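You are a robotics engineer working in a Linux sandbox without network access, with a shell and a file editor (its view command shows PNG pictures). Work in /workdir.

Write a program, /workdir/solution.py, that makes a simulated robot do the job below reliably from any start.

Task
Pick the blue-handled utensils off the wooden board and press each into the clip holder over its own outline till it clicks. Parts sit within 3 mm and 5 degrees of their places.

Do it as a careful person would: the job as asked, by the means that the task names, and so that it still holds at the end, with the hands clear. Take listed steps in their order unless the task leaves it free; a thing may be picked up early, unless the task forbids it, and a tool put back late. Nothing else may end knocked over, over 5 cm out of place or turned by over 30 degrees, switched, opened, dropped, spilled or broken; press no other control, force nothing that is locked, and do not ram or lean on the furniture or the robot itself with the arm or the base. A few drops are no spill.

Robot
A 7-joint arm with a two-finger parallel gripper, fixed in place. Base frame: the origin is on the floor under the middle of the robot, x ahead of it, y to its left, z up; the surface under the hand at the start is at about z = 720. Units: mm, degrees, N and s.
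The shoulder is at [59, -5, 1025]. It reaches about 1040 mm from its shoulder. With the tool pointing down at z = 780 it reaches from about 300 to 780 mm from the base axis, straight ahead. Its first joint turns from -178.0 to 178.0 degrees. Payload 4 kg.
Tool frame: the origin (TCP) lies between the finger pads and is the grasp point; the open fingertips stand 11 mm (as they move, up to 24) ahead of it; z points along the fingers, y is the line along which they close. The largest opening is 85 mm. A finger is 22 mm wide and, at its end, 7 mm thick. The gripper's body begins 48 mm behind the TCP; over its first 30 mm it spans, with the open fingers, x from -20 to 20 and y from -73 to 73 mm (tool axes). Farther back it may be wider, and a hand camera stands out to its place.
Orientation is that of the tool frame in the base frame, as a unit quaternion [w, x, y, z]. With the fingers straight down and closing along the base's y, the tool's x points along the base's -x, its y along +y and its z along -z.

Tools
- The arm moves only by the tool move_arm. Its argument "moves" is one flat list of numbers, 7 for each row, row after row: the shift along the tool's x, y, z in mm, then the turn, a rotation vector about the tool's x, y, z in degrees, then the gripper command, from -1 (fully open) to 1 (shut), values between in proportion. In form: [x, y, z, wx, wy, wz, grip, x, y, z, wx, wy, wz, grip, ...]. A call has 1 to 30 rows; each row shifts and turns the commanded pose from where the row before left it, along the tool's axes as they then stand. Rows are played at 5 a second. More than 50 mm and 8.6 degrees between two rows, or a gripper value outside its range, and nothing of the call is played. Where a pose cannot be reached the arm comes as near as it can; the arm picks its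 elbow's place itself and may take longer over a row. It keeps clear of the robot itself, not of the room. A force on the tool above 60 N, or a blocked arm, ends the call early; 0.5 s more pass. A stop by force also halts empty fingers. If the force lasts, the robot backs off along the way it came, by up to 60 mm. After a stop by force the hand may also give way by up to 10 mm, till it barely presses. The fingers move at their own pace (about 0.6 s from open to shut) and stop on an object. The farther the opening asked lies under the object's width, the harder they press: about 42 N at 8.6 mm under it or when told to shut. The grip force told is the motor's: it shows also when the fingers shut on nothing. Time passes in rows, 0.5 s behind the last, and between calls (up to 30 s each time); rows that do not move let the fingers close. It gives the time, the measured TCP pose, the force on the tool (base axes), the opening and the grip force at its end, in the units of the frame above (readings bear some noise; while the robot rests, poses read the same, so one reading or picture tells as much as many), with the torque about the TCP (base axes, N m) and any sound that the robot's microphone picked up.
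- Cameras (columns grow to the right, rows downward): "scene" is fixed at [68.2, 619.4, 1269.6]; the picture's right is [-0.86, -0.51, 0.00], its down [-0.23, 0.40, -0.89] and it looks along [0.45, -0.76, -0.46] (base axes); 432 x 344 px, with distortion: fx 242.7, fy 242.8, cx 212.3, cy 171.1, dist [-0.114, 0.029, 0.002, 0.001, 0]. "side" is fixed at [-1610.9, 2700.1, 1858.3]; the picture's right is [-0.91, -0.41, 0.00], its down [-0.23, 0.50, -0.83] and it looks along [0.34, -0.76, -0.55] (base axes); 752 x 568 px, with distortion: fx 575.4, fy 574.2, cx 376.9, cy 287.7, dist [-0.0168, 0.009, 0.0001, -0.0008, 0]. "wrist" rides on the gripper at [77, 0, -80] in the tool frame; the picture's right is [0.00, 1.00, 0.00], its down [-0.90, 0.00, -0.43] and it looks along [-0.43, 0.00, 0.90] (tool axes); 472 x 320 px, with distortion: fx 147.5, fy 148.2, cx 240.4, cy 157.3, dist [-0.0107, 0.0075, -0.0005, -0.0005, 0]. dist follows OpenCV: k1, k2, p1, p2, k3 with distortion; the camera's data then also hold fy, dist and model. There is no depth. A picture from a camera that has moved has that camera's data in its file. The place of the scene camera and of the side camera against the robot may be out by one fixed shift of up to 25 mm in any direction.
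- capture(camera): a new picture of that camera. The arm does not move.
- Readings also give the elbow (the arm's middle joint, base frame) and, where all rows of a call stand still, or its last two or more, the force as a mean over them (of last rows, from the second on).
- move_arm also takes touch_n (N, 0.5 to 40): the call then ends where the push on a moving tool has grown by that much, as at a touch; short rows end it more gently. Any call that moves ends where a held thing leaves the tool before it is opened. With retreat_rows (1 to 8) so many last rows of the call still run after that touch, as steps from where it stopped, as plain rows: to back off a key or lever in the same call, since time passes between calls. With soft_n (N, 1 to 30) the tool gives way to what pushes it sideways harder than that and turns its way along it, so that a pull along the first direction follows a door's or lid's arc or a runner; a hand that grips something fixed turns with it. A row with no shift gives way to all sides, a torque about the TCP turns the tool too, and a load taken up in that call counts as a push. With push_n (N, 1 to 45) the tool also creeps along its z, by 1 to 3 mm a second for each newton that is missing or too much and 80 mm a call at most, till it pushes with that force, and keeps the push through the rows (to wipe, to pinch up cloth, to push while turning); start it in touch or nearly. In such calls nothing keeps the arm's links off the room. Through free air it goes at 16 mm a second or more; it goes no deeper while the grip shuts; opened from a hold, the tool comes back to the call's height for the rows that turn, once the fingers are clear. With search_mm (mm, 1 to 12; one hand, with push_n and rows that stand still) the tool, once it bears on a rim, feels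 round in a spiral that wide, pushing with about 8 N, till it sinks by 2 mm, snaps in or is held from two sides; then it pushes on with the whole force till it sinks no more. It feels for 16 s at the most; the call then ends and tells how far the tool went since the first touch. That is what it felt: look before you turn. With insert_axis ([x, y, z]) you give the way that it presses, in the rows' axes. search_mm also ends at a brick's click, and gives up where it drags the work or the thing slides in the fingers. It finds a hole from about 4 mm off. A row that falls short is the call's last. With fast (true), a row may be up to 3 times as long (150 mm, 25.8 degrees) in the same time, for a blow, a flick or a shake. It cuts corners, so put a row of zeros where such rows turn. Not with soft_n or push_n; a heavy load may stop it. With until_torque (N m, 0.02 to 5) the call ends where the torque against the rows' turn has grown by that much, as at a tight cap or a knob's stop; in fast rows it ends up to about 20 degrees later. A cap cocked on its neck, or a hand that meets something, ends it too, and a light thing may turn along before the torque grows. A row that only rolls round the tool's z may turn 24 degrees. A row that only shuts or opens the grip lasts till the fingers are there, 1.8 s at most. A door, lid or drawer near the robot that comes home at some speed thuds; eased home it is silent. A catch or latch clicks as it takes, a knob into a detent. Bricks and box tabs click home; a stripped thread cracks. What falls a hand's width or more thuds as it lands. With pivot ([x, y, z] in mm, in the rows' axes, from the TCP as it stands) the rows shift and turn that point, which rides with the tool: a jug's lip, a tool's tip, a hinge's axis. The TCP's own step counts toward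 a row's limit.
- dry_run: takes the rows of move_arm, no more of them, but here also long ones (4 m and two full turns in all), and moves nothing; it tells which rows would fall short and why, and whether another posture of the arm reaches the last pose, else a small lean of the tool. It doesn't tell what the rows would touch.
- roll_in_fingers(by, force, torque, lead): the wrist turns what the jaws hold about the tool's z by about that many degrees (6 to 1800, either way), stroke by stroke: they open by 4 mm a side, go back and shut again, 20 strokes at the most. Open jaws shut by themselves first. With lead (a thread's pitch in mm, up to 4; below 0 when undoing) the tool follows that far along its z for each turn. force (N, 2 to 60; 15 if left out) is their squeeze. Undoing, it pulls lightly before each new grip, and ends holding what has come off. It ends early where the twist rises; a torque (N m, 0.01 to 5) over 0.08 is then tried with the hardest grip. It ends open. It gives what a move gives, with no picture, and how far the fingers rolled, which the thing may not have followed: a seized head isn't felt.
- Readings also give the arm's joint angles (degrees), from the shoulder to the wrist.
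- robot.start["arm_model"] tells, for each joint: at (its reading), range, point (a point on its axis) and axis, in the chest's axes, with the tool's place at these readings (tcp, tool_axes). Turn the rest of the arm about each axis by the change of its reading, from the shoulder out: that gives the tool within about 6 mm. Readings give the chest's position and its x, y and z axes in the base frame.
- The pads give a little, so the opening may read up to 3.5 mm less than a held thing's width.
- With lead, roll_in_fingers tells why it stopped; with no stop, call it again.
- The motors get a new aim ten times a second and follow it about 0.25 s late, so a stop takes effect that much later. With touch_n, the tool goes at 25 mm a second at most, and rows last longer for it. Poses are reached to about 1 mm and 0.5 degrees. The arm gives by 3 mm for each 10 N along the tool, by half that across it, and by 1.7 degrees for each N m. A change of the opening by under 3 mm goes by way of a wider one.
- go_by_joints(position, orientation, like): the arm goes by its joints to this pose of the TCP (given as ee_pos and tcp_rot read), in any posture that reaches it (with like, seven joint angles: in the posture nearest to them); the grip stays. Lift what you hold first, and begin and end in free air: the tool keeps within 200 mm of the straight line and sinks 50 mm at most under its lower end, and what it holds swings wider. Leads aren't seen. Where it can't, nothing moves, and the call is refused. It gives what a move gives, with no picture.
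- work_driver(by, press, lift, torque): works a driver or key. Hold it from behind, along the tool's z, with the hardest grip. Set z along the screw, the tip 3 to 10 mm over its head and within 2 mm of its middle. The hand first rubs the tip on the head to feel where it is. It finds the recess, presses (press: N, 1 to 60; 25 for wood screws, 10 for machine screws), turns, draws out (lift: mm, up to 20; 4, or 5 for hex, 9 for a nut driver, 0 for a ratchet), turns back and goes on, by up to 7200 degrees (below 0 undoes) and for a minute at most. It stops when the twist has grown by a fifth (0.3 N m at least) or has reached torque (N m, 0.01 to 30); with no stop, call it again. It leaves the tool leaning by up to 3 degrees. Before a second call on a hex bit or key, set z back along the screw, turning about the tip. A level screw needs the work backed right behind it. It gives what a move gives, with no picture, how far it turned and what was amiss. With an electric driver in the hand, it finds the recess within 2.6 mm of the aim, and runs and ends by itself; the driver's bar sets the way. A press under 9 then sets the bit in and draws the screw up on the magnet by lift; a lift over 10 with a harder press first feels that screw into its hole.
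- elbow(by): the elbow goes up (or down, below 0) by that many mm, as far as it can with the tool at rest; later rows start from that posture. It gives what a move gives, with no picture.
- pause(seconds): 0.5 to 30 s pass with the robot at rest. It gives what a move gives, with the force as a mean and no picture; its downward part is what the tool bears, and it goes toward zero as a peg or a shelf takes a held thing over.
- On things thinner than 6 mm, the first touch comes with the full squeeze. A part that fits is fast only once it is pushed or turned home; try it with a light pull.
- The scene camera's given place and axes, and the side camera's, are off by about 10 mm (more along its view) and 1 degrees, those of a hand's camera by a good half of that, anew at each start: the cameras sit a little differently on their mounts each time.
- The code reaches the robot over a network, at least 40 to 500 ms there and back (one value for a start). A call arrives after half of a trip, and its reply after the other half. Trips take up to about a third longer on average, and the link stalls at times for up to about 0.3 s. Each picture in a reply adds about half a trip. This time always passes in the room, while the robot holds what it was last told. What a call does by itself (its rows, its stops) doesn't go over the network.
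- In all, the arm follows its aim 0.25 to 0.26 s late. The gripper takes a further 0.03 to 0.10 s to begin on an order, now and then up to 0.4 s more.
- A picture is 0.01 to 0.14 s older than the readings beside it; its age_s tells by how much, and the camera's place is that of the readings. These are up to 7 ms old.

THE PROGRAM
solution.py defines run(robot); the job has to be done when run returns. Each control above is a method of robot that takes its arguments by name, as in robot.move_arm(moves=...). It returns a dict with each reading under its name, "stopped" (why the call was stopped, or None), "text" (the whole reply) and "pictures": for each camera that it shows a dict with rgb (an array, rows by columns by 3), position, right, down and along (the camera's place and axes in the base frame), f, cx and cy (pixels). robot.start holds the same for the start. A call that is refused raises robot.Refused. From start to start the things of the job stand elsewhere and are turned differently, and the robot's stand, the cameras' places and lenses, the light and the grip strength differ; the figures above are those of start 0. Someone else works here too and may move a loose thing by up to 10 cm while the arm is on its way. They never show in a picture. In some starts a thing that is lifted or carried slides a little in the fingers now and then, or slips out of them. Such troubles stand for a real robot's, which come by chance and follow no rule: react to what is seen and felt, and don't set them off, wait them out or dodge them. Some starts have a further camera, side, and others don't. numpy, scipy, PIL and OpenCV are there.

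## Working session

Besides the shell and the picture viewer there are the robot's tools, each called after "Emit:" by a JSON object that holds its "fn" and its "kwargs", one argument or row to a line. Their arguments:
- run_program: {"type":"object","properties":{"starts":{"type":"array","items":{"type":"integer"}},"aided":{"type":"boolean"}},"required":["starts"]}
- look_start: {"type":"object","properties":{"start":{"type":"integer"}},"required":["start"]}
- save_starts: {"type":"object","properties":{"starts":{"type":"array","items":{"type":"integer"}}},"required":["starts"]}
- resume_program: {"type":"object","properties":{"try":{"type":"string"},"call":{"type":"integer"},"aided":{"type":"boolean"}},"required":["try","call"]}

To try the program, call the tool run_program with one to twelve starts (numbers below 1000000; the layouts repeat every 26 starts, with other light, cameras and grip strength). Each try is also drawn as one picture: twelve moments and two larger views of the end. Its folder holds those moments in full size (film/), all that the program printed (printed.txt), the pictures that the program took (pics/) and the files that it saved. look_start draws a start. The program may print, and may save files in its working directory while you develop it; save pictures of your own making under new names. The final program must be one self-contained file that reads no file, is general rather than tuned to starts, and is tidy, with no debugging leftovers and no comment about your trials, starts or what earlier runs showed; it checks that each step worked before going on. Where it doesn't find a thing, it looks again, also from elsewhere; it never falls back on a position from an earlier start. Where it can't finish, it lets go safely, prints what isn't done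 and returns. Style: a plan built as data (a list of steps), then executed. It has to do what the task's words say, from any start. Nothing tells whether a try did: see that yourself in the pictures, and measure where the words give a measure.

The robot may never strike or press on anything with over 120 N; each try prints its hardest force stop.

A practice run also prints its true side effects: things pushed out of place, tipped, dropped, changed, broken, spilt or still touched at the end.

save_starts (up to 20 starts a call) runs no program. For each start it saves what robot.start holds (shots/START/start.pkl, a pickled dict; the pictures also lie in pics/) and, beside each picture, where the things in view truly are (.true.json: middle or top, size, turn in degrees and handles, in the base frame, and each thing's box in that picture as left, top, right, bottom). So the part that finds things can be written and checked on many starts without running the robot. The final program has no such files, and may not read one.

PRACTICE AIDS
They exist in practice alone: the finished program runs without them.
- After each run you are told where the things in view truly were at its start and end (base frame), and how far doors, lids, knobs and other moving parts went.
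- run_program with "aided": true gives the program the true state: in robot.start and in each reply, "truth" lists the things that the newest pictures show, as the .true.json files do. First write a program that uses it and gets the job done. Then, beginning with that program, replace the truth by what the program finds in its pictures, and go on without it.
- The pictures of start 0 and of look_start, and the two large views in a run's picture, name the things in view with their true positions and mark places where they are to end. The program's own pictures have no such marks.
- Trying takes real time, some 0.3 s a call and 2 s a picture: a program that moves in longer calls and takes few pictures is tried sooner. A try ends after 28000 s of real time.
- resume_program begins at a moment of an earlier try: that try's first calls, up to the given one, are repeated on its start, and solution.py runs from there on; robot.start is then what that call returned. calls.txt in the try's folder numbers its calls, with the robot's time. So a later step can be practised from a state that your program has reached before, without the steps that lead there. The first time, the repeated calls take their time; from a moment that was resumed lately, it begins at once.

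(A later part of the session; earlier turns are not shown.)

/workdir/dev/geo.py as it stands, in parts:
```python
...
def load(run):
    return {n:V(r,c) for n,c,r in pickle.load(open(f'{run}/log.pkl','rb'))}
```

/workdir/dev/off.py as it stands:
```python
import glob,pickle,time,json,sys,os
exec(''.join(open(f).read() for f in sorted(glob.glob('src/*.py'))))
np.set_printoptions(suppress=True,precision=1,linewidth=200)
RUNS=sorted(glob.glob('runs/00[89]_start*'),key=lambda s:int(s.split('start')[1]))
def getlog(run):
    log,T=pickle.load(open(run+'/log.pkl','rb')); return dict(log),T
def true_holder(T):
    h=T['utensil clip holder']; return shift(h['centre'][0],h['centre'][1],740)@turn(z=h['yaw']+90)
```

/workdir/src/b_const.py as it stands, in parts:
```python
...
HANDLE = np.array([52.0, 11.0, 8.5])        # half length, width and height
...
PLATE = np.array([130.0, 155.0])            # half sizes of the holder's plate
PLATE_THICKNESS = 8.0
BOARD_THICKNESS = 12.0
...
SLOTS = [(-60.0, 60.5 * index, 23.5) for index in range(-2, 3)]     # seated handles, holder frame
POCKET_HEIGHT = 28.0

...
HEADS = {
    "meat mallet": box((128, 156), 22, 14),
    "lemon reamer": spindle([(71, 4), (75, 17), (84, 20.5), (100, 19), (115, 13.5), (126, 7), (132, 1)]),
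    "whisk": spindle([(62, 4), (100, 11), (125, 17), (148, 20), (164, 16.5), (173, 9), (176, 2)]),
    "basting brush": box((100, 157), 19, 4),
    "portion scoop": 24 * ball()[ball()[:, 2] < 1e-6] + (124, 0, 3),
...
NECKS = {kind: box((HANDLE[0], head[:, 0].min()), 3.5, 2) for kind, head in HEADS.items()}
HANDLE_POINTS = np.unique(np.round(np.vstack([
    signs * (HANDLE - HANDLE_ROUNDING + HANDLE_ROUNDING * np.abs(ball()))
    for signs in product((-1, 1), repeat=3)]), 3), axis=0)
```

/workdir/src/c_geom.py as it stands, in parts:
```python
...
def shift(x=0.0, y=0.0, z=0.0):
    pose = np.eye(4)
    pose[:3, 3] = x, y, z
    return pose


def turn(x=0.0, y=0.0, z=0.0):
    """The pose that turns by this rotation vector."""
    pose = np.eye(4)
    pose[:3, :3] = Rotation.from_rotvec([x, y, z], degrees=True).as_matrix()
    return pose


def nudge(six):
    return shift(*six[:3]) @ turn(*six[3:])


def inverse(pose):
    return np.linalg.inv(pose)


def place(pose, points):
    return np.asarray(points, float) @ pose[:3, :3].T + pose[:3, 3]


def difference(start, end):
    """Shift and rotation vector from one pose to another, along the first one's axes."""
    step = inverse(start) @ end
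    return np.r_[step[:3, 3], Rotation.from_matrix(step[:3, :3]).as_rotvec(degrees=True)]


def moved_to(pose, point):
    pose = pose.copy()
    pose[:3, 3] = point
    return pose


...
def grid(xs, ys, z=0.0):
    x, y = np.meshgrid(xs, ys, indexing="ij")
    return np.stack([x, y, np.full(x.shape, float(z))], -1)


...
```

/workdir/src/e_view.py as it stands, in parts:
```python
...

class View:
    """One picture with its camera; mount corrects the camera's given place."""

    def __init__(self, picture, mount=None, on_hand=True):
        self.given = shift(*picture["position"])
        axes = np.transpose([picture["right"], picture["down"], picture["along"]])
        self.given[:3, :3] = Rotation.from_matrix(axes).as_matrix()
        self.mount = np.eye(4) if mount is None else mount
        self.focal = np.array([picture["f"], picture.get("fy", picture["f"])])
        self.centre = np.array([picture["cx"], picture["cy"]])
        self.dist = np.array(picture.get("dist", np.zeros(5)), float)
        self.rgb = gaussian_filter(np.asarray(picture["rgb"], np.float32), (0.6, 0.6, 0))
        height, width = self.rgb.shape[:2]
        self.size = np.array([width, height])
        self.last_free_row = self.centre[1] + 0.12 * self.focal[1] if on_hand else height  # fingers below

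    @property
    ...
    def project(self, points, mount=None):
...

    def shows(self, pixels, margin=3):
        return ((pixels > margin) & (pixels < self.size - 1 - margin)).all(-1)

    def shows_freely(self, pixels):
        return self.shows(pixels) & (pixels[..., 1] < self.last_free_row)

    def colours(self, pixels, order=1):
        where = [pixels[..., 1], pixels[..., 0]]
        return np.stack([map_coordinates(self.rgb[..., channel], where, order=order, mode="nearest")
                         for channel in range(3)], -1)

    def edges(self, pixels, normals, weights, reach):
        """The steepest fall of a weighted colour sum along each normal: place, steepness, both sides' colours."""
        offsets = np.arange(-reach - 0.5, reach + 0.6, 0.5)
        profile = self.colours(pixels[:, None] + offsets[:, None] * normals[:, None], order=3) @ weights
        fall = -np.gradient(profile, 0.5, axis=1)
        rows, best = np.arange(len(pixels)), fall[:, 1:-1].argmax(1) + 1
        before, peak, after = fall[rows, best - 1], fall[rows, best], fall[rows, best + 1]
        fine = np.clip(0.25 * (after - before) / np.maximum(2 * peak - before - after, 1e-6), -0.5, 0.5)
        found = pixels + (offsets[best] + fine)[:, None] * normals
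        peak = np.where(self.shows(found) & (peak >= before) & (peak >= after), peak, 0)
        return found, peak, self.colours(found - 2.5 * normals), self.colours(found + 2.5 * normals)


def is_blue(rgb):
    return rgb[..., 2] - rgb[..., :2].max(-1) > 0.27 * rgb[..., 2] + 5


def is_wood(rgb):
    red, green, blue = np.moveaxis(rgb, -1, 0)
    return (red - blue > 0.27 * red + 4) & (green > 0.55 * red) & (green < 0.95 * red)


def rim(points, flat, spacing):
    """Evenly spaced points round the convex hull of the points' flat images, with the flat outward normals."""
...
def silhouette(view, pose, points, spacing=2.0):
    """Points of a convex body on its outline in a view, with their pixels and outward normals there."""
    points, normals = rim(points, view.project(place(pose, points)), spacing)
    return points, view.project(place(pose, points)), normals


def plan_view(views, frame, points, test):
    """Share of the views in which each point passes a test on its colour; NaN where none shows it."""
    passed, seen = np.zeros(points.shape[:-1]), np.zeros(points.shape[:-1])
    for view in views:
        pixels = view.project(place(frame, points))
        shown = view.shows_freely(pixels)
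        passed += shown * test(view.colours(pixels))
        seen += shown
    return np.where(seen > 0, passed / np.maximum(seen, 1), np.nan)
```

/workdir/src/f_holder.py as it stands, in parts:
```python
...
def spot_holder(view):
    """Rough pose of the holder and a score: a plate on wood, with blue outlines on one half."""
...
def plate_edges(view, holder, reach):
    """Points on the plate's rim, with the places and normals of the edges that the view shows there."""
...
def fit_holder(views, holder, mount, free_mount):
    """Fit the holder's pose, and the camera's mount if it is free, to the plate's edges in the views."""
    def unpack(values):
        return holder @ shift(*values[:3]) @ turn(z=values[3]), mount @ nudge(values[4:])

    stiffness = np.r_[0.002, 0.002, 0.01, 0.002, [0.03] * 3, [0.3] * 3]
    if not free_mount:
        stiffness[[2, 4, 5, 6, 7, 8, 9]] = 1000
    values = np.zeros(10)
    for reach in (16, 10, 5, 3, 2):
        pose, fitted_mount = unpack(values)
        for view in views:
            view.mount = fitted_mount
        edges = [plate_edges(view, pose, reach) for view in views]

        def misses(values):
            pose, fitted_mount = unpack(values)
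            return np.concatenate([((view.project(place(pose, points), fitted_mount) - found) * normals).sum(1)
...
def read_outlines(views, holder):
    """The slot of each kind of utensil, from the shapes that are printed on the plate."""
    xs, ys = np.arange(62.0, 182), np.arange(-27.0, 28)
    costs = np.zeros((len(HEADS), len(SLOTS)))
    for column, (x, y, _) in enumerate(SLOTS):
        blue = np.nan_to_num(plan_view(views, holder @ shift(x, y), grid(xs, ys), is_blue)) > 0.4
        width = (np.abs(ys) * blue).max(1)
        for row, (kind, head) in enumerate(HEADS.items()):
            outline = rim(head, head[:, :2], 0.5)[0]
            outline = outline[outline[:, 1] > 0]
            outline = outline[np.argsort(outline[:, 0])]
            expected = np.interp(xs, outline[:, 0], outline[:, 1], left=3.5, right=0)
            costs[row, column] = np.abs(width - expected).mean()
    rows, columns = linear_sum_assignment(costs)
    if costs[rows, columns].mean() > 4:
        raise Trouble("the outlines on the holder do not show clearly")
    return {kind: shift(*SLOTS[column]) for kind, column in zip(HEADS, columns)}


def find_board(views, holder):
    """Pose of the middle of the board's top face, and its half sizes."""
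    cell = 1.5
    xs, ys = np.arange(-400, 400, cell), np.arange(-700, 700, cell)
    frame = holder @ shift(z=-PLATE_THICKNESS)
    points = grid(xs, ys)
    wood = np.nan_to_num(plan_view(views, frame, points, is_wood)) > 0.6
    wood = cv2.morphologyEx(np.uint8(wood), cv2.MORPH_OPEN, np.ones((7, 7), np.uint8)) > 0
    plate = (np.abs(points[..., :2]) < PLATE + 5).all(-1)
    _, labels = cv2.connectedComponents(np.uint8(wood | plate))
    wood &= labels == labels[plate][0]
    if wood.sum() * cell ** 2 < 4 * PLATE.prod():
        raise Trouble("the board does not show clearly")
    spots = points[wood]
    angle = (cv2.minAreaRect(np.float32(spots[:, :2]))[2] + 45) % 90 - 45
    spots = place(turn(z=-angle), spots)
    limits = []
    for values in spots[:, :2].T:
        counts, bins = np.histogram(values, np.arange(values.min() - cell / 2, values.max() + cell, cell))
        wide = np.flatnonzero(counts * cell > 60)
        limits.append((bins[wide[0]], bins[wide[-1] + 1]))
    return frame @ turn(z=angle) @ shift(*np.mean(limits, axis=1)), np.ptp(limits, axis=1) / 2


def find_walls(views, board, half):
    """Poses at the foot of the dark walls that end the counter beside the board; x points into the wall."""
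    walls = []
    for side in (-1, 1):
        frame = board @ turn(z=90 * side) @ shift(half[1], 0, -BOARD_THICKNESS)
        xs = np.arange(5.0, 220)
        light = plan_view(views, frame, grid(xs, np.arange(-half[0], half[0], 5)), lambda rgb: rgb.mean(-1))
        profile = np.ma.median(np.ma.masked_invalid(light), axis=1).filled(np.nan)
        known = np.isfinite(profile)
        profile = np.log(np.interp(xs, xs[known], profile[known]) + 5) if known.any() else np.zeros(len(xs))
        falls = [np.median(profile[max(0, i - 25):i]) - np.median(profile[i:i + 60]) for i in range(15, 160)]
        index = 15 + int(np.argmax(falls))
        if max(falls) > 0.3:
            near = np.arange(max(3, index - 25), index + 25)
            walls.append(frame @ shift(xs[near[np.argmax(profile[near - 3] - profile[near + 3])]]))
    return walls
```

```bash
cd /workdir; cat > dev/t2.py <<'EOF'
exec(open('dev/off.py').read())
cache={}
for run in RUNS:
    L,T=getlog(run); H=true_holder(T)
    V={n:View(r['pictures']['wrist']) for n,r in L.items()}
    t=time.time()
    H0,sc=spot_holder(V['c0']); t1=time.time()-t; t=time.time()
    try:
        Hf,M=fit_holder([V[f'c{i}'] for i in range(6)],H0,np.eye(4),True)
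    except Trouble as e:
        print(run,e); continue
    t2=time.time()-t; t=time.time()
    for v in V.values(): v.mount=M
    sl=read_outlines([V['c5'],V['c0']],Hf)
    views=[V[k] for k in ('c0','s0','s1','s2')]
    B,half=find_board(views,Hf)
    W=find_walls(views,B,half)
    print(run[5:],difference(H,H0)[[0,1,5]],difference(H,Hf)[[0,1,2,5]],difference(np.eye(4),M),[round(s[1,3]) for s in sl.values()],difference(Hf,B)[[0,1,5]],half,[difference(Hf,w)[[1,5]] for w in W],round(t1,1),round(t2,1),round(time.time()-t,1))
    cache[run]=(Hf,M,B,half,W)
pickle.dump(cache,open('tmp/cache.pkl','wb'))
EOF
python3 dev/t2.py
```

```text
008_start0 [-9.  7.  0.] [ 0.2  0.4 -0.6  0.1] [ 2.   1.7  5.7 -0.  -0.2 -0.4] [-121, -60, 0, 60, 121] [22.2 88.6  0.2] [156.8 407.2] [array([-379.6,  -89.8])] 5.8 1.0 1.9
009_start1 [-17.   5.   0.] [ 0.3 -0.4 -1.1 -0. ] [ 0.9  4.2 -5.3  0.1 -0.  -0.3] [-121, -60, 0, 60, 121] [25.1 89.1 -0.1] [161.2 407.2] [array([-383.1,  -90.1])] 5.4 0.9 1.4
009_start3 [-1.  5.  0.] [ 0.3  0.1 -1.4  0.1] [-1.9  0.3 -3.2 -0.2  0.2 -0. ] [-121, -60, 0, 60, 121] [24.5 89.  -0. ] [162.8 408.8] [array([-379.8,  -90. ]), array([684.8,  90. ])] 5.4 0.7 1.3
008_start4 [-17.   3.   0.] [-0.2  0.3 -0.9  0. ] [-3.6 -5.5 -3.6 -0.1  0.1  0.7] [-121, -60, 0, 60, 121] [29.6 88.6 -0.4] [162.  406.5] [array([-383.9,  -90.4])] 5.5 0.8 1.3
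runs/009_start5 the holder's plate does not show clearly
009_start7 [-17.   3.   0.] [-0.2  0.2 -1.  -0.1] [ 1.8  1.5  2.3  0.2 -0.1 -0. ] [-121, -60, 0, 60, 121] [23.7 89.   0. ] [159.  407.2] [array([-379.3,  -90. ])] 5.3 0.9 1.5
009_start8 [-17.   7.   0.] [-0.4  0.4 -1.3  0. ] [ 2.2 -1.8 11.3 -0.1 -0.5  0.3] [-121, -60, 0, 60, 121] [19.3 89.  -0. ] [153.  407.2] [array([-383.2,  -90. ])] 5.3 0.9 1.2
009_start9 [1. 9. 0.] [-0.4 -0.5 -1.   0. ] [ 2.1 -2.9  5.7 -0.5  0.7  0.4] [-121, -60, 0, 60, 121] [23.6 89.2 -0.5] [159.  408.8] [array([-379.5,  -90.5])] 5.7 0.8 1.3
009_start10 [-11.  13.   0.] [-0.3  0.  -1.2  0.2] [  2.1   2.3 -13.1   0.2   0.   -0.1] [-121, -60, 0, 60, 121] [26.9 89.2 -0.2] [165.8 408. ] [array([-381.8,  -90.2]), array([685.2,  89.8])] 5.8 0.8 1.3Traceback (most recent call last):
  File "/workdir/dev/t2.py", line 16, in <module>
    B,half=find_board(views,Hf)
           ~~~~~~~~~~^^^^^^^^^^
  File "<string>", line 473, in find_board
Trouble: the board does not show clearly
```

```bash
cd /workdir; cat > dev/v1.py <<'EOF'
exec(open('dev/off.py').read())
ims=[]
for run,names in (('runs/009_start5',['c0','c1','c5']),('runs/008_start13',['c0','s0','s2'])):
    L,T=getlog(run)
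    ims.append(np.hstack([np.asarray(L[n]['pictures']['wrist']['rgb'],np.uint8) for n in names]))
cv2.imwrite('tmp/a.png',np.vstack(ims)[...,::-1])
EOF
python3 dev/v1.py
```

```text
(no output)
```

View /workdir/tmp/a.png

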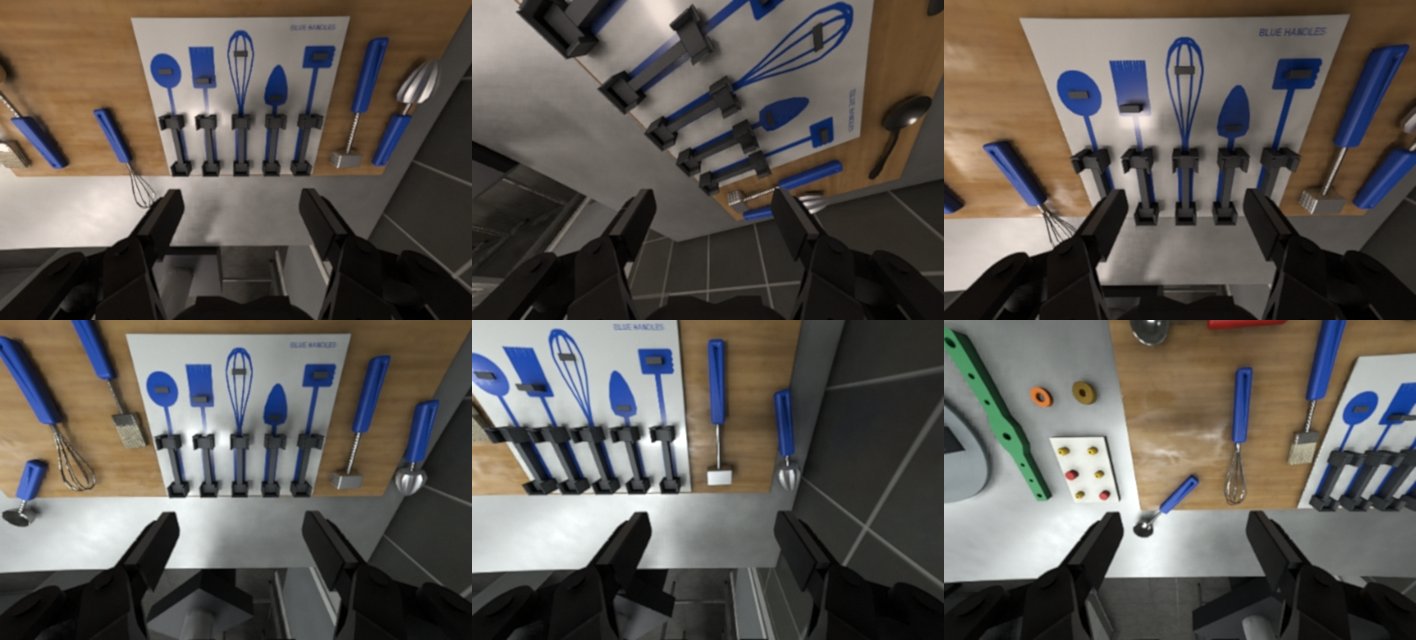

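```bash
cd /workdir; cat > dev/t3.py <<'EOF'
exec(open('dev/off.py').read())
for s in range(26):
    d=pickle.load(open(f'shots/{s}/start.pkl','rb')); T={}
    for f in glob.glob(f'shots/{s}/pics/*.true.json'):
        for t in json.load(open(f))['things']: T[t['name']]=t
    m=T['blue-handled meat mallet']
    H=true_holder(T) if 'utensil clip holder' in T else (shift(m['centre'][0],m['centre'][1]+208,740) if s!=3 else shift(625,-5,740))
    v=View(d['pictures']['wrist'])
    def col(P):
        px=v.project(place(H,P.reshape(-1,3))); ok=v.shows_freely(px)
        return np.median(v.colours(px[ok]),0) if ok.any() else np.zeros(3)
    pl=col(grid(np.arange(60,125,5),np.arange(-150,150,5))); wd=col(grid(np.arange(-120,140,5),np.r_[np.arange(170,480,5),np.arange(-300,-170,5)],-8))
    rgb=v.rgb.reshape(-1,3); sat=np.ptp(rgb,axis=1)/rgb.max(1); g=rgb[(sat<0.25)&(rgb.max(1)>50)&(rgb.max(1)<245)]
    wb=np.median(g/g.mean(1,keepdims=True),0)
    bl=np.median(v.rgb[is_blue(v.rgb)],0)
    print(s,pl,np.round(pl/pl.mean()*100),'wb',np.round(wb*100),'wood',wd,np.round(wd/wd[0]*100),np.round((wd/wb)/(wd/wb)[0]*100),'blue',bl)
EOF
python3 dev/t3.py
```

```text
0 [0. 0. 0.] [nan nan nan] wb [ 99. 100. 100.] wood [134.6 106.4  74.2] [100.  79.  55.] [100.  78.  55.] blue [ 39.6  60.2 121.3]
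1 [0. 0. 0.] [nan nan nan] wb [ 97. 102. 101.] wood [0. 0. 0.] [nan nan nan] [nan nan nan] blue [ 35.8  62.6 126.5]
2 [0. 0. 0.] [nan nan nan] wb [105.  99.  95.] wood [114.7  88.4  64.8] [100.  77.  57.] [100.  82.  62.] blue [ 29.5  49.3 101.6]
3 [0. 0. 0.] [nan nan nan] wb [105. 101.  94.] wood [140.2 107.3  69.2] [100.  77.  49.] [100.  79.  55.] blue [ 38.2  58.  114.5]
4 [0. 0. 0.] [nan nan nan] wb [ 97. 100. 103.] wood [0. 0. 0.] [nan nan nan] [nan nan nan] blue [ 31.7  53.7 110.1]
5 [0. 0. 0.] [nan nan nan] wb [106. 100.  94.] wood [116.7  87.1  57.8] [100.  75.  50.] [100.  79.  56.] blue [ 37.7  56.5 111.6]
6 [0. 0. 0.] [nan nan nan] wb [ 98. 102. 101.] wood [120.8  98.5  70.5] [100.  82.  58.] [100.  78.  56.] blue [ 35.2  57.4 119.2]
7 [0. 0. 0.] [nan nan nan] wb [ 97. 101. 102.] wood [131.7 105.7  72.2] [100.  80.  55.] [100.  77.  52.] blue [ 32.3  58.8 122.7]
8 [0. 0. 0.] [nan nan nan] wb [ 97. 101. 102.] wood [112.7  94.5  70.4] [100.  84.  62.] [100.  80.  59.] blue [ 33.2  57.  117.2]
9 [145.4 147.4 154.8] [ 97.  99. 104.] wb [106. 102.  92.] wood [116.5  93.8  67.7] [100.  80.  58.] [100.  84.  67.] blue [ 40.3  60.8 109.1]
10 [0. 0. 0.] [nan nan nan] wb [103. 101.  95.] wood [110.3  88.7  66.1] [100.  80.  60.] [100.  82.  65.] blue [ 33.9  55.2 108.8]
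11 [0. 0. 0.] [nan nan nan] wb [100. 101.  99.] wood [129.5 103.5  72.6] [100.  80.  56.] [100.  79.  57.] blue [ 37.5  59.6 119.9]
12 [0. 0. 0.] [nan nan nan] wb [ 98. 101. 100.] wood [138.1 114.7  81.8] [100.  83.  59.] [100.  81.  58.] blue [ 40.8  63.9 130.3]
13 [186.5 194.5 195.8] [ 97. 101. 102.] wb [ 99. 101. 100.] wood [126.  101.7  69.2] [100.  81.  55.] [100.  79.  55.] blue [ 38.4  65.5 133.7]
14 [0. 0. 0.] [nan nan nan] wb [106. 101.  93.] wood [164.1 131.7  99.5] [100.  80.  61.] [100.  84.  69.] blue [ 58.   86.3 160.7]
15 [0. 0. 0.] [nan nan nan] wb [ 97. 100. 103.] wood [120.7 101.8  81.2] [100.  84.  67.] [100.  82.  64.] blue [ 38.6  61.4 126. ]
16 [0. 0. 0.] [nan nan nan] wb [ 95. 102. 103.] wood [122.  108.8  79.1] [100.  89.  65.] [100.  83.  60.] blue [ 37.1  63.8 130.8]
17 [0. 0. 0.] [nan nan nan] wb [ 99. 101. 100.] wood [117.9  99.2  72.5] [100.  84.  62.] [100.  82.  61.] blue [ 36.   58.4 119.6]
18 [0. 0. 0.] [nan nan nan] wb [101. 100.  99.] wood [0. 0. 0.] [nan nan nan] [nan nan nan] blue [ 37.8  58.3 114. ]
19 [0. 0. 0.] [nan nan nan] wb [100. 100. 100.] wood [140.3 122.2  92.1] [100.  87.  66.] [100.  87.  65.] blue [ 49.6  71.1 142.9]
20 [0. 0. 0.] [nan nan nan] wb [104.  99.  97.] wood [133.5 102.4  71.5] [100.  77.  54.] [100.  81.  57.] blue [ 38.9  55.8 112.3]
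21 [0. 0. 0.] [nan nan nan] wb [104. 101.  95.] wood [0. 0. 0.] [nan nan nan] [nan nan nan] blue [ 47.7  71.3 135.5]
22 [0. 0. 0.] [nan nan nan] wb [ 99. 100. 101.] wood [100.6  85.6  70.8] [100.  85.  70.] [100.  84.  69.] blue [ 32.6  52.9 109.7]
23 [0. 0. 0.] [nan nan nan] wb [101. 100.  99.] wood [107.5  86.8  68.4] [100.  81.  64.] [100.  81.  65.] blue [ 31.9  52.6 106.1]
24 [0. 0. 0.] [nan nan nan] wb [108. 101.  91.] wood [121.1  94.6  67.9] [100.  78.  56.] [100.  83.  66.] blue [ 38.2  59.7 109.5]
25 [0. 0. 0.] [nan nan nan] wb [100. 100. 100.] wood [115.8  93.6  66.6] [100.  81.  57.] [100.  81.  57.] blue [ 34.6  54.2 111. ]/workdir/dev/t3.py:16: RuntimeWarning: invalid value encountered in divide
  print(s,pl,np.round(pl/pl.mean()*100),'wb',np.round(wb*100),'wood',wd,np.round(wd/wd[0]*100),np.round((wd/wb)/(wd/wb)[0]*100),'blue',bl)
```

```bash
cd /workdir; cat > dev/t3.py <<'EOF'
exec(open('dev/off.py').read())
for run in RUNS:
    L,T=getlog(run); H=true_holder(T)
    v=View(L['c0']['pictures']['wrist'])
    def col(P,q=50):
        px=v.project(place(H,P.reshape(-1,3))); ok=v.shows_freely(px)
        return v.colours(px[ok])
    pl=col(grid(np.arange(105,125,2),np.arange(-100,150,2))); wd=col(grid(np.arange(-120,140,5),np.r_[np.arange(170,480,5),np.arange(-300,-170,5)],-8))
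    ct=col(grid(np.arange(-200,-160,5),np.arange(-300,400,5),-20))
    rgb=v.rgb.reshape(-1,3); sat=np.ptp(rgb,axis=1)/rgb.max(1); g=rgb[(sat<0.2)&(rgb.max(1)>50)&(rgb.max(1)<245)]
    wb=np.median(g/g.mean(1,keepdims=True),0)
    f=lambda a:np.round(100*np.percentile(a[:,2]/a[:,0],[10,50,90])) if len(a) else None
    print(run[5:],'wb b/r',round(100*wb[2]/wb[0]),'plate',np.median(pl,0),f(pl),'counter',f(ct),'wood',f(wd), np.round(100*np.percentile(wd[:,1]/wd[:,0],[10,50,80])))
EOF
python3 dev/t3.py
```

```text
008_start0 wb b/r 101 plate [194.3 196.1 195.8] [100. 100. 117.] counter None wood [ 52.  57. 106.] [79. 81. 84.]
009_start1 wb b/r 104 plate [178.1 187.1 186.4] [104. 104. 114.] counter None wood [ 54.  62. 208.] [82. 86. 94.]
009_start3 wb b/r 92 plate [173.4 169.  159.9] [91. 92. 99.] counter None wood [ 45.  51. 183.] [75. 77. 84.]
008_start4 wb b/r 106 plate [166.1 171.7 174.8] [100. 105. 108.] counter None wood [ 54.  59. 157.] [80. 82. 88.]
009_start5 wb b/r 90 plate [159.3 152.  145.2] [ 89.  89. 109.] counter None wood [ 45.  50. 166.] [73. 75. 81.]
009_start7 wb b/r 105 plate [174.9 181.7 184.1] [104. 104. 117.] counter None wood [ 53.  58. 174.] [80. 83. 86.]
009_start8 wb b/r 105 plate [170.6 178.5 180.3] [104. 105. 124.] counter None wood [ 53.  59. 173.] [81. 83. 89.]
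009_start9 wb b/r 88 plate [158.  153.1 140.9] [ 87.  88. 101.] counter None wood [ 43.  49. 189.] [74. 77. 88.]
009_start10 wb b/r 93 plate [143.6 141.2 133.4] [65. 92. 93.] counter None wood [ 46.  51. 183.] [75. 77. 90.]
008_start13 wb b/r 102 plate [161.5 168.9 177.2] [101. 101. 132.] counter None wood [ 52.  58. 168.] [80. 82. 91.]
009_start14 wb b/r 91 plate [242.2 235.7 225.8] [ 80.  94. 100.] counter None wood [ 47.  53. 185.] [75. 78. 88.]
009_start15 wb b/r 105 plate [174.9 179.9 184.6] [105. 105. 119.] counter None wood [ 54.  60. 131.] [79. 82. 88.]
```

```bash
cd /workdir; python3 - <<'EOF'
import re
s=open('src/b_const.py').read()
s+='''
def hand_parts(opening):
    """The hand's convex parts, as points on their rims in the tool frame; pads and links come first."""
    gap, tip = opening / 2, np.interp(opening, (30, 60, 85), (24, 20, 11))
    knuckle = np.interp(opening, (34, 85), (66, 73))
    pad = [(gap, tip), (gap + 7, tip), (gap + 13, tip - 38), (gap, tip - 38)]
    link = [(gap, tip - 38), (gap + 13, tip - 38), (gap + 32, tip - 49), (knuckle, -70), (knuckle, -90), (5, -80)]
    profiles = [(xs, np.array(profile) * (side, 1)) for side in (-1, 1)
                for xs, profile in (((-11, 0, 11), pad), ((-20, 0, 20), link))]
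    profiles.append(((-20, 0, 20), np.array(list(product((-40, 40), (-48, -90))))))
    profiles.append(((-65, -30, 0, 50, 100), np.array(list(product((-47, 47), (-75, -280))))))
    return [np.array([(x, y, z) for x in xs for y, z in np.r_[profile, rim(profile, profile, 5.0)[0]]])
            for xs, profile in profiles]

'''
open('src/b_const.py','w').write(s)
s=open('src/e_view.py').read()
s=s.replace('''    """One picture with its camera; mount corrects the camera's given place."""

    def __init__(self, picture, mount=None, on_hand=True):''','''    """One picture with its camera; mount corrects the camera's given place, screens hide parts of it."""

    def __init__(self, picture, mount=None, screens=()):''')
s=s.replace('''        height, width = self.rgb.shape[:2]
        self.size = np.array([width, height])
        self.last_free_row = self.centre[1] + 0.12 * self.focal[1] if on_hand else height  # fingers below
''','''        brightest = self.rgb.max(-1)
        greys = self.rgb[(np.ptp(self.rgb, axis=-1) < 0.2 * brightest) & (brightest > 50) & (brightest < 245)]
        if len(greys):
            self.rgb /= np.median(greys / greys.mean(1, keepdims=True), axis=0)
        self.size = np.array(self.rgb.shape[1::-1])
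        self.hidden = cv2.dilate(self.cover(screens), np.ones((7, 7), np.uint8))
''')
s=s.replace('''    def shows(self, pixels, margin=3):
        return ((pixels > margin) & (pixels < self.size - 1 - margin)).all(-1)

    def shows_freely(self, pixels):
        return self.shows(pixels) & (pixels[..., 1] < self.last_free_row)
''','''    def cover(self, bodies):
        """Mask of the pixels that these convex bodies cover."""
        mask = np.zeros(self.rgb.shape[:2], np.uint8)
        for points in bodies:
            cv2.fillConvexPoly(mask, cv2.convexHull(np.int32(np.round(self.project(points)))), 1)
        return mask

    def look_up(self, image, pixels):
        columns, rows = np.moveaxis(np.int32(np.round(np.clip(pixels, 0, self.size - 1))), -1, 0)
        return image[rows, columns]

    def shows(self, pixels):
        return ((pixels > 2) & (pixels < self.size - 3)).all(-1) & (self.look_up(self.hidden, pixels) == 0)
''')
s=s.replace('shows_freely','shows')
s=s.replace("(red - blue > 0.27 * red + 4) & (green > 0.55 * red) & (green < 0.95 * red)","(blue < 0.8 * red - 4) & (green > 0.62 * red) & (green < 0.94 * red)")
open('src/e_view.py','w').write(s)
s=open('dev/off.py').read()
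s+='''
def tool_of(r):
    w,x,y,z=r['tcp_rot']; p=shift(*r['ee_pos']); p[:3,:3]=Rotation.from_quat([x,y,z,w]).as_matrix(); return p
def mkview(r,M=None):
    return View(r['pictures']['wrist'],M,[place(tool_of(r),p) for p in hand_parts(r['gripper_width'])[:5]])
def true_utensil(t,z=None):
    return shift(t['centre'][0],t['centre'][1],t['centre'][2] if z is None else z)@turn(z=t['yaw']+90)@shift(52-t['size'][1]/2)
def big(v,s=2):
    return cv2.resize(np.uint8(np.clip(v.rgb,0,255))[...,::-1],None,fx=s,fy=s,interpolation=cv2.INTER_CUBIC)
def dots(im,px,col,s=2,r=0):
    for p in px.reshape(-1,2): cv2.circle(im,tuple(np.int32(np.round((p+0.5)*s-0.5))),r,col,-1)
'''
open('dev/off.py','w').write(s)
EOF
cat > dev/v2.py <<'EOF'
exec(open('dev/off.py').read())
cache=pickle.load(open('tmp/cache.pkl','rb'))
ims=[]
for run in ('runs/009_start8','runs/009_start10'):
    L,T=getlog(run); v=mkview(L['c0'],cache[run][1]); v.rgb=v.rgb**0.6*9; im=big(v,1.5)
    cs,_=cv2.findContours(v.hidden,cv2.RETR_LIST,cv2.CHAIN_APPROX_NONE)
    for c in cs: dots(im,c[:,0],(0,255,0),1.5)
    ims.append(im)
log=pickle.load(open('runs/006_start11/log.pkl','rb'))
print([(n,c,round(r.get('gripper_width',0))) for n,c,r in log])
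cv2.imwrite('tmp/a.png',np.hstack(ims))
EOF
python3 dev/v2.py
```

```text
Traceback (most recent call last):
  File "/workdir/dev/v2.py", line 2, in <module>
    cache=pickle.load(open('tmp/cache.pkl','rb'))
                      ~~~~^^^^^^^^^^^^^^^^^^^^^^
FileNotFoundError: [Errno 2] No such file or directory: 'tmp/cache.pkl'
```

```bash
cd /workdir; sed -i "s/V={n:View(r\['pictures'\]\['wrist'\]) for/V={n:mkview(r) for/" dev/t2.py; python3 dev/t2.py && python3 dev/v2.py
```

```text
008_start0 [-9. -1.  0.] [ 0.3  0.4 -0.6  0.1] [ 1.9  1.7  5.7 -0.  -0.2 -0.4] [-121, -60, 0, 60, 121] [19.9 89.8 -0.3] [158.2 408.8] [array([-380. ,  -90.3])] 5.3 0.8 1.7
009_start1 [-17.   5.   0.] [ 0.4 -0.4 -1.1 -0. ] [ 0.8  4.2 -5.4  0.1 -0.  -0.3] [-121, -60, 0, 60, 121] [25.1 89.3 -0.3] [163.5 408.8] [array([-383.5,  -90.3])] 5.3 0.8 1.2
009_start3 [-9.  5.  0.] [ 0.3  0.1 -1.4  0.1] [-1.9  0.3 -3.2 -0.2  0.2  0. ] [-121, -60, 0, 60, 121] [24.5 89.   0. ] [164.2 408.8] [array([-379.8,  -90. ]), array([685.8,  90. ])] 5.0 0.7 1.4
008_start4 [-17.   3.   0.] [-0.1  0.3 -0.9  0.1] [-3.7 -5.5 -3.6 -0.1  0.1  0.7] [-121, -60, 0, 60, 121] [25.2 89.   0. ] [165.  408.8] [array([-383.8,  -90. ])] 5.3 0.7 1.2
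runs/009_start5 the holder's plate does not show clearly
009_start7 [-17.   3.   0.] [-0.1  0.1 -0.9 -0.1] [ 1.6  1.6  2.2  0.2 -0.  -0. ] [-121, -60, 0, 60, 121] [22.2 89.  -0. ] [162.  408.8] [array([-379.8,  -90. ])] 5.1 0.8 1.3
009_start8 [-17.   7.   0.] [-0.4  0.3 -1.2  0.1] [ 2.  -1.8 11.3 -0.1 -0.4  0.3] [-121, -60, 0, 60, 121] [17.3 89.1 -0.2] [156.  408.8] [array([-383.6,  -90.2])] 4.0 0.8 0.9
009_start9 [-7.  9.  0.] [-0.4 -0.5 -1.   0. ] [ 2.2 -2.8  5.7 -0.5  0.7  0.4] [-121, -60, 0, 60, 121] [22.1 89.5 -0.4] [161.2 408.8] [array([-380.2,  -90.4])] 5.3 0.9 1.7
009_start10 [-11.  13.   0.] [-0.2 -0.  -1.3  0.2] [  2.1   2.2 -13.2   0.2   0.1  -0.1] [-121, -60, 0, 60, 121] [27.4 89.9 -0.2] [165.8 408.8] [array([-379.8,  -90.2]), array([685.7,  89.8])] 6.2 1.0 1.8
008_start13 [-2.1 -2.1  1. ] [-1.4  1.1 -0.6  0.2] [-0.8  1.4 14.9 -0.1  0.2  0.4] [-121, -60, 0, 60, 121] [16.2 89.3 -0.3] [154.5 408.8] [array([-383.5,  -90.3]), array([686. ,  89.7])] 6.5 0.9 1.6
009_start14 [-19.   7.   0.] [ 0.4 -0.2 -0.7 -0. ] [ 5.2 -2.4 -4.8  0.6  0.1 -0.3] [-121, -60, 0, 60, 121] [26. 89.  0.] [165.8 408.8] [array([-383.8,  -90. ])] 5.8 1.0 1.4
009_start15 [-11.   1.   0.] [ 0.1  0.  -0.7  0.2] [-2.6  4.2 -3.8 -0.3 -0.1  0.4] [-121, -60, 0, 60, 121] [20.6 89.4 -0.4] [158.2 408.8] [array([-384.3,  -90.4])] 6.8 0.9 1.7
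[('p1', 'wrist', 85), ('p2', 'wrist', 37), ('p3', 'wrist', 37), ('p4', 'wrist', 22), ('p5', 'wrist', 22), ('p6', 'wrist', 22), ('p7', 'wrist', 22), ('p8', 'wrist', 22), ('p9', 'wrist', 35)]
```

View /workdir/tmp/a.png

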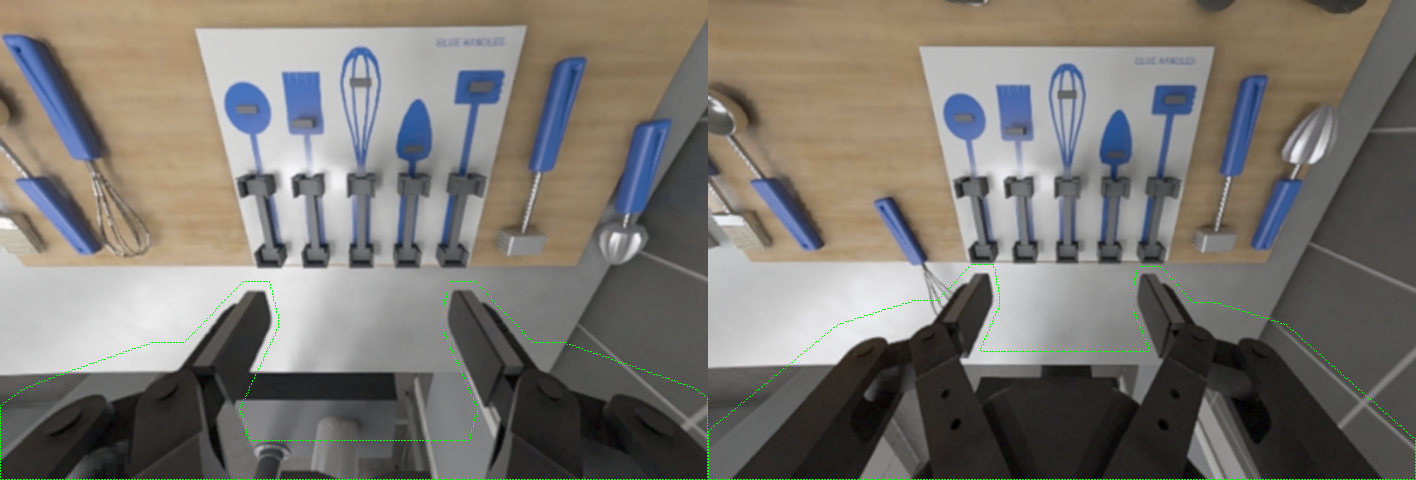

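```bash
cd /workdir; cat > dev/v3.py <<'EOF'
exec(open('dev/off.py').read())
L,T=getlog('runs/009_start5'); H=true_holder(T)
V=[mkview(L[f'c{i}']) for i in range(6)]
H0,sc=spot_holder(V[0]); print(difference(H,H0),sc)
try: Hf,M=fit_holder(V,H0,np.eye(4),True)
except Trouble: pass
print(difference(np.eye(4),V[0].mount))
ims=[]
for v in V:
    im=big(v,1); v.mount=np.eye(4)
    p,f,n=plate_edges(v,H0,16); dots(im,f,(0,0,255),1,1); dots(im,v.project(place(H0,p)),(0,255,0),1,1); ims.append(im)
cv2.imwrite('tmp/a.png',np.vstack([np.hstack(ims[:3]),np.hstack(ims[3:])]))
EOF
python3 dev/v3.py
```

```text
[-15.   5.   0.   0.   0.   0.] 0.8452991
[-2.6  1.   8.1 -0.4  0.5  0.6]
```

View /workdir/tmp/a.png

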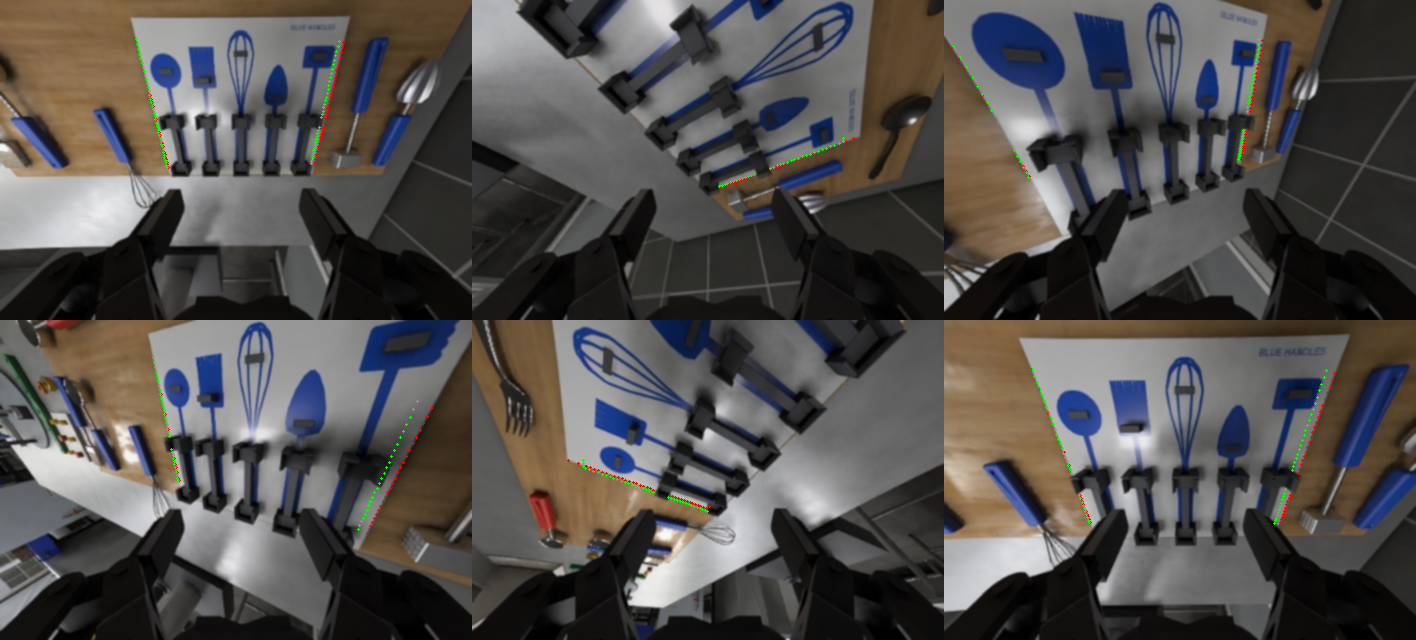

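```bash
cd /workdir; sed -i 's/for reach in (16, 10, 5, 3, 2):/for reach in (40, 24, 12, 6, 3, 2):/' src/f_holder.py; cat > dev/t4.py <<'EOF'
exec(open('dev/off.py').read())
rng=np.random.default_rng(0)
for run in RUNS:
    L,T=getlog(run); H=true_holder(T)
    V=[mkview(L[f'c{i}']) for i in range(6)]
    out=[]
    for k in range(4):
        H0=H@shift(*(rng.choice([-25,25],2)))@turn(z=rng.choice([-4,4]))
        try:
            Hf,M=fit_holder(V,H0,np.eye(4),True); out.append(difference(H,Hf)[[0,1,2,5]])
        except Trouble: out.append('X')
    print(run[5:],*out,T['utensil clip holder']['centre'],T['utensil clip holder']['yaw'])
EOF
python3 dev/t4.py
```

```text
008_start0 [ 0.3  0.4 -0.6  0.1] [ 0.3  0.4 -0.6  0.1] [ 0.3  0.4 -0.6  0.1] [ 0.3  0.4 -0.6  0.1] [625.0, -55.0, 750.0] -90.0
009_start1 [ 0.4 -0.4 -1.1 -0. ] [ 0.4 -0.4 -1.1 -0. ] [ 0.4 -0.4 -1.1 -0. ] [ 0.4 -0.4 -1.1 -0. ] [625.0, -205.0, 750.0] -90.0
009_start3 [ 0.3  0.1 -1.4  0.1] [ 0.3  0.1 -1.4  0.1] [ 0.3  0.1 -1.4  0.1] [ 0.3  0.1 -1.4  0.1] [625.0, -5.0, 750.0] -90.0
008_start4 [-0.1  0.3 -0.9  0.1] [-0.1  0.3 -0.9  0.1] [-0.1  0.3 -0.9  0.1] [-0.1  0.3 -0.9  0.1] [625.0, 45.0, 750.0] -90.0
009_start5 [-0.2 -0.2 -1.   0.1] [-0.2 -0.2 -1.   0.1] [-0.2 -0.2 -1.   0.1] [-0.2 -0.2 -1.   0.1] [575.0, -205.0, 750.0] -90.0
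009_start7 [-0.1  0.1 -0.9 -0.1] [-0.1  0.1 -0.9 -0.1] [-0.1  0.1 -0.9 -0.1] [-0.1  0.1 -0.9 -0.1] [625.0, -155.0, 750.0] -90.0
009_start8 [-0.4  0.3 -1.2  0.1] [-0.4  0.3 -1.2  0.1] [-0.4  0.3 -1.2  0.1] [-0.4  0.3 -1.2  0.1] [625.0, -55.0, 750.0] -90.0
009_start9 [-0.4 -0.5 -1.   0. ] [-0.4 -0.5 -1.   0. ] [-0.4 -0.5 -1.   0. ] [-0.4 -0.5 -1.   0. ] [575.0, -105.0, 750.0] -90.0
009_start10 [-0.2 -0.  -1.3  0.2] [-0.2 -0.  -1.3  0.2] [-0.2 -0.  -1.3  0.2] [-0.2 -0.  -1.3  0.2] [675.0, -5.0, 750.0] -90.0
008_start13 [-1.4  1.1 -0.6  0.2] [-1.4  1.1 -0.6  0.2] [-1.4  1.1 -0.6  0.2] [-1.4  1.1 -0.6  0.2] [403.0, -552.0, 750.0] -135.0
009_start14 [ 0.4 -0.2 -0.7 -0. ] [ 0.4 -0.2 -0.7 -0. ] [ 0.4 -0.2 -0.7 -0. ] [ 0.4 -0.2 -0.7 -0. ] [675.0, -55.0, 750.0] -90.0
009_start15 [ 0.1  0.  -0.7  0.2] [ 0.1  0.  -0.7  0.2] [ 0.1  0.  -0.7  0.2] [ 0.1  0.  -0.7  0.2] [675.0, -105.0, 750.0] -90.0
```

```bash
cd /workdir; python3 - <<'EOF'
s=open('src/b_const.py').read()
s=s.replace("PLATE_THICKNESS = 8.0","PLATE_THICKNESS = 7.0").replace("23.5)","24.5)").replace("POCKET_HEIGHT = 28.0","POCKET_HEIGHT = 29.0")
open('src/b_const.py','w').write(s)
s=open('src/e_view.py').read()
i=s.index('def plan_view')
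s=s[:i]+'''def plan_view(views, frame, points, image_of):
    """Mean over the views of an image that is made from each, at the points; NaN where none shows them."""
    total, seen = np.zeros(points.shape[:-1]), np.zeros(points.shape[:-1])
    for view in views:
        pixels = view.project(place(frame, points))
        shown = view.shows(pixels)
        total += shown * sample(np.float32(image_of(view)), pixels)
        seen += shown
    return np.where(seen > 0, total / np.maximum(seen, 1), np.nan)

'''
s=s.replace('''    def colours(self, pixels, order=1):
        where = [pixels[..., 1], pixels[..., 0]]
        return np.stack([map_coordinates(self.rgb[..., channel], where, order=order, mode="nearest")
                         for channel in range(3)], -1)
''','''    def colours(self, pixels):
        return np.stack([sample(self.rgb[..., channel], pixels) for channel in range(3)], -1)
''')
s=s.replace("profile = self.colours(pixels[:, None] + offsets[:, None] * normals[:, None], order=3) @ weights","profile = sample(self.rgb @ weights, pixels[:, None] + offsets[:, None] * normals[:, None], order=3)")
s=s.replace('''class View:''','''def sample(image, pixels, order=1):
    return map_coordinates(image, [pixels[..., 1], pixels[..., 0]], order=order, mode="nearest")


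class View:''')
open('src/e_view.py','w').write(s)
s=open('src/f_holder.py').read()
s=s.replace("grid(xs, ys), is_blue))","grid(xs, ys), lambda view: is_blue(view.rgb)))")
s=s.replace("frame, points, is_wood))","frame, points, lambda view: is_wood(view.rgb)))")
s=s.replace("lambda rgb: rgb.mean(-1))","lambda view: view.rgb.mean(-1))")
open('src/f_holder.py','w').write(s)
EOF
cat > src/g_utensil.py <<'EOF'

# ---------------------------------------------------------------- finding the utensils

def spot_handles(views, holder, printed, seated):
    """Rough poses of the loose handles: blue bars that are neither printed nor seated."""
    cell, size = 3.0, 45
    xs, ys = np.arange(-330, 330, cell), np.arange(-520, 700, cell)
    offsets = (np.arange(size) - size // 2) * cell

    def handle_colour(view):
        return is_blue(view.rgb) * (1 - 0.6 * view.cover(printed, 2)) * (1 - view.cover(seated, 2))

    angles, heights = np.arange(0, 180, 6), (-6, 7, 20, 35)
    kernels = []
    for angle in angles:
        x, y, _ = np.moveaxis(np.abs(place(turn(z=-angle), grid(offsets, offsets))), -1, 0)
        inside = (x < HANDLE[0] - 2) & (y < HANDLE[1] - 2)
        around = (x < HANDLE[0] + 14) & (y < HANDLE[1] + 14) & ((x > HANDLE[0] + 4) | (y > HANDLE[1] + 4))
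        kernels.append(np.float32(inside / inside.sum() - around / around.sum()))
    scores = []
    for height in heights:
        blue = np.float32(np.nan_to_num(plan_view(views, holder, grid(xs, ys, height), handle_colour)))
        scores.append([cv2.filter2D(blue, -1, kernel, borderType=cv2.BORDER_CONSTANT) for kernel in kernels])
    scores = np.array(scores)
    best, poses = scores.max((0, 1)), []
    while best.max() > 0.5:
        row, column = np.unravel_index(best.argmax(), best.shape)
        level, angle = np.unravel_index(scores[:, :, row, column].argmax(), scores.shape[:2])
        pose = shift(xs[row], ys[column], heights[level] - 4) @ turn(z=angles[angle])
        best[(np.abs(place(inverse(pose), grid(xs, ys))[..., :2]) < HANDLE[:2] * (1.6, 1.7)).all(-1)] = 0
        poses.append(holder @ pose)
    return poses


def fit_handle(views, pose, slack, reaches=(8, 5, 3, 2)):
    """Fit a handle's pose to its blue outline; slack tells how far each of the six values may be off.

    Gives the pose and the share of the visible outline that the pictures bear out.
    """
    values = np.zeros(6)
    for reach in reaches:
        edges, visible = [], 0
        for view in views:
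            points, pixels, normals = silhouette(view, pose @ nudge(values), HANDLE_POINTS)
            found, steepness, inside, outside = view.edges(pixels, normals, BLUENESS, reach)
            good = (steepness > 4) & is_blue(inside) & ~is_blue(outside)
            edges.append((view, points[good], found[good], normals[good]))
            visible += view.shows(pixels).sum()

        def misses(values):
            return np.concatenate([((view.project(place(pose @ nudge(values), points)) - found) * normals).sum(1)
                                   for view, points, found, normals in edges])

        values = least_squares(lambda v: np.r_[misses(v), 0.5 * v / slack], values, loss="soft_l1", f_scale=0.3).x
    fit_handle.misses = misses(values)
    return pose @ nudge(values), (np.abs(misses(values)) < 0.8).sum() / max(visible, 40)
EOF
python3 - <<'EOF'
s=open('/workdir/src/e_view.py').read()
s=s.replace("self.hidden = cv2.dilate(self.cover(screens), np.ones((7, 7), np.uint8))","self.hidden = self.cover(screens, 3)")
s=s.replace('''    def cover(self, bodies):
        """Mask of the pixels that these convex bodies cover."""''','''    def cover(self, bodies, margin):
        """Mask of the pixels that these convex bodies cover, with a margin."""''')
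s=s.replace("        return mask\n","        return cv2.dilate(mask, np.ones((2 * margin + 1,) * 2, np.uint8))\n")
s=s.replace("def sample(","BLUENESS = np.array([-0.5, -0.5, 1.0])\n\n\ndef sample(")
open('/workdir/src/e_view.py','w').write(s)
s=open('/workdir/dev/off.py').read()
s+='''
def printed_of(H,slots):
    return [place(H@moved_to(sl,[*sl[:2,3],0]),b*(1,1,0)) for k,sl in slots.items() for b in (HANDLE_POINTS,NECKS[k],HEADS[k])]
SL={k:shift(*s) for k,s in zip(HEADS,SLOTS)}
'''
open('/workdir/dev/off.py','w').write(s)
EOF
python3 dev/t2.py >/dev/null; cat > dev/t5.py <<'EOF'
exec(open('dev/off.py').read())
cache=pickle.load(open('tmp/cache.pkl','rb'))
for run in RUNS:
    L,T=getlog(run); Hf,M,B,half,W=cache[run]
    V=[mkview(L[k],M) for k in ('c0','s0','s1','s2')]
    t=time.time(); P=spot_handles(V,Hf,printed_of(Hf,SL),[]); t=time.time()-t
    out=[]
    for p in P:
        q,sh=fit_handle(V,p,np.array([20,20,10,3,6,10]))
        k=min(HEADS,key=lambda k:np.linalg.norm(true_utensil(T['blue-handled '+k])[:2,3]-q[:2,3]))
        U=true_utensil(T['blue-handled '+k],732)
        if q[:3,0]@U[:3,0]<0: q=q@turn(z=180)
        out.append(f"{k.split()[1]} {difference(U,q)} {sh:.2f}")
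    print(run[5:],round(t,1),*out,sep='\n   ' if run[-2:] in ('t0','t4','13') else ' | ') if run[-2:] in ('t0','t4','13') else print(run[5:],[o.split()[0]+' '+o.split()[-1] for o in out])
EOF
python3 dev/t5.py
```

```text
Traceback (most recent call last):
  File "/workdir/dev/t5.py", line 13, in <module>
    out.append(f"{k.split()[1]} {difference(U,q)} {sh:.2f}")
                  ~~~~~~~~~^^^
IndexError: list index out of range
```

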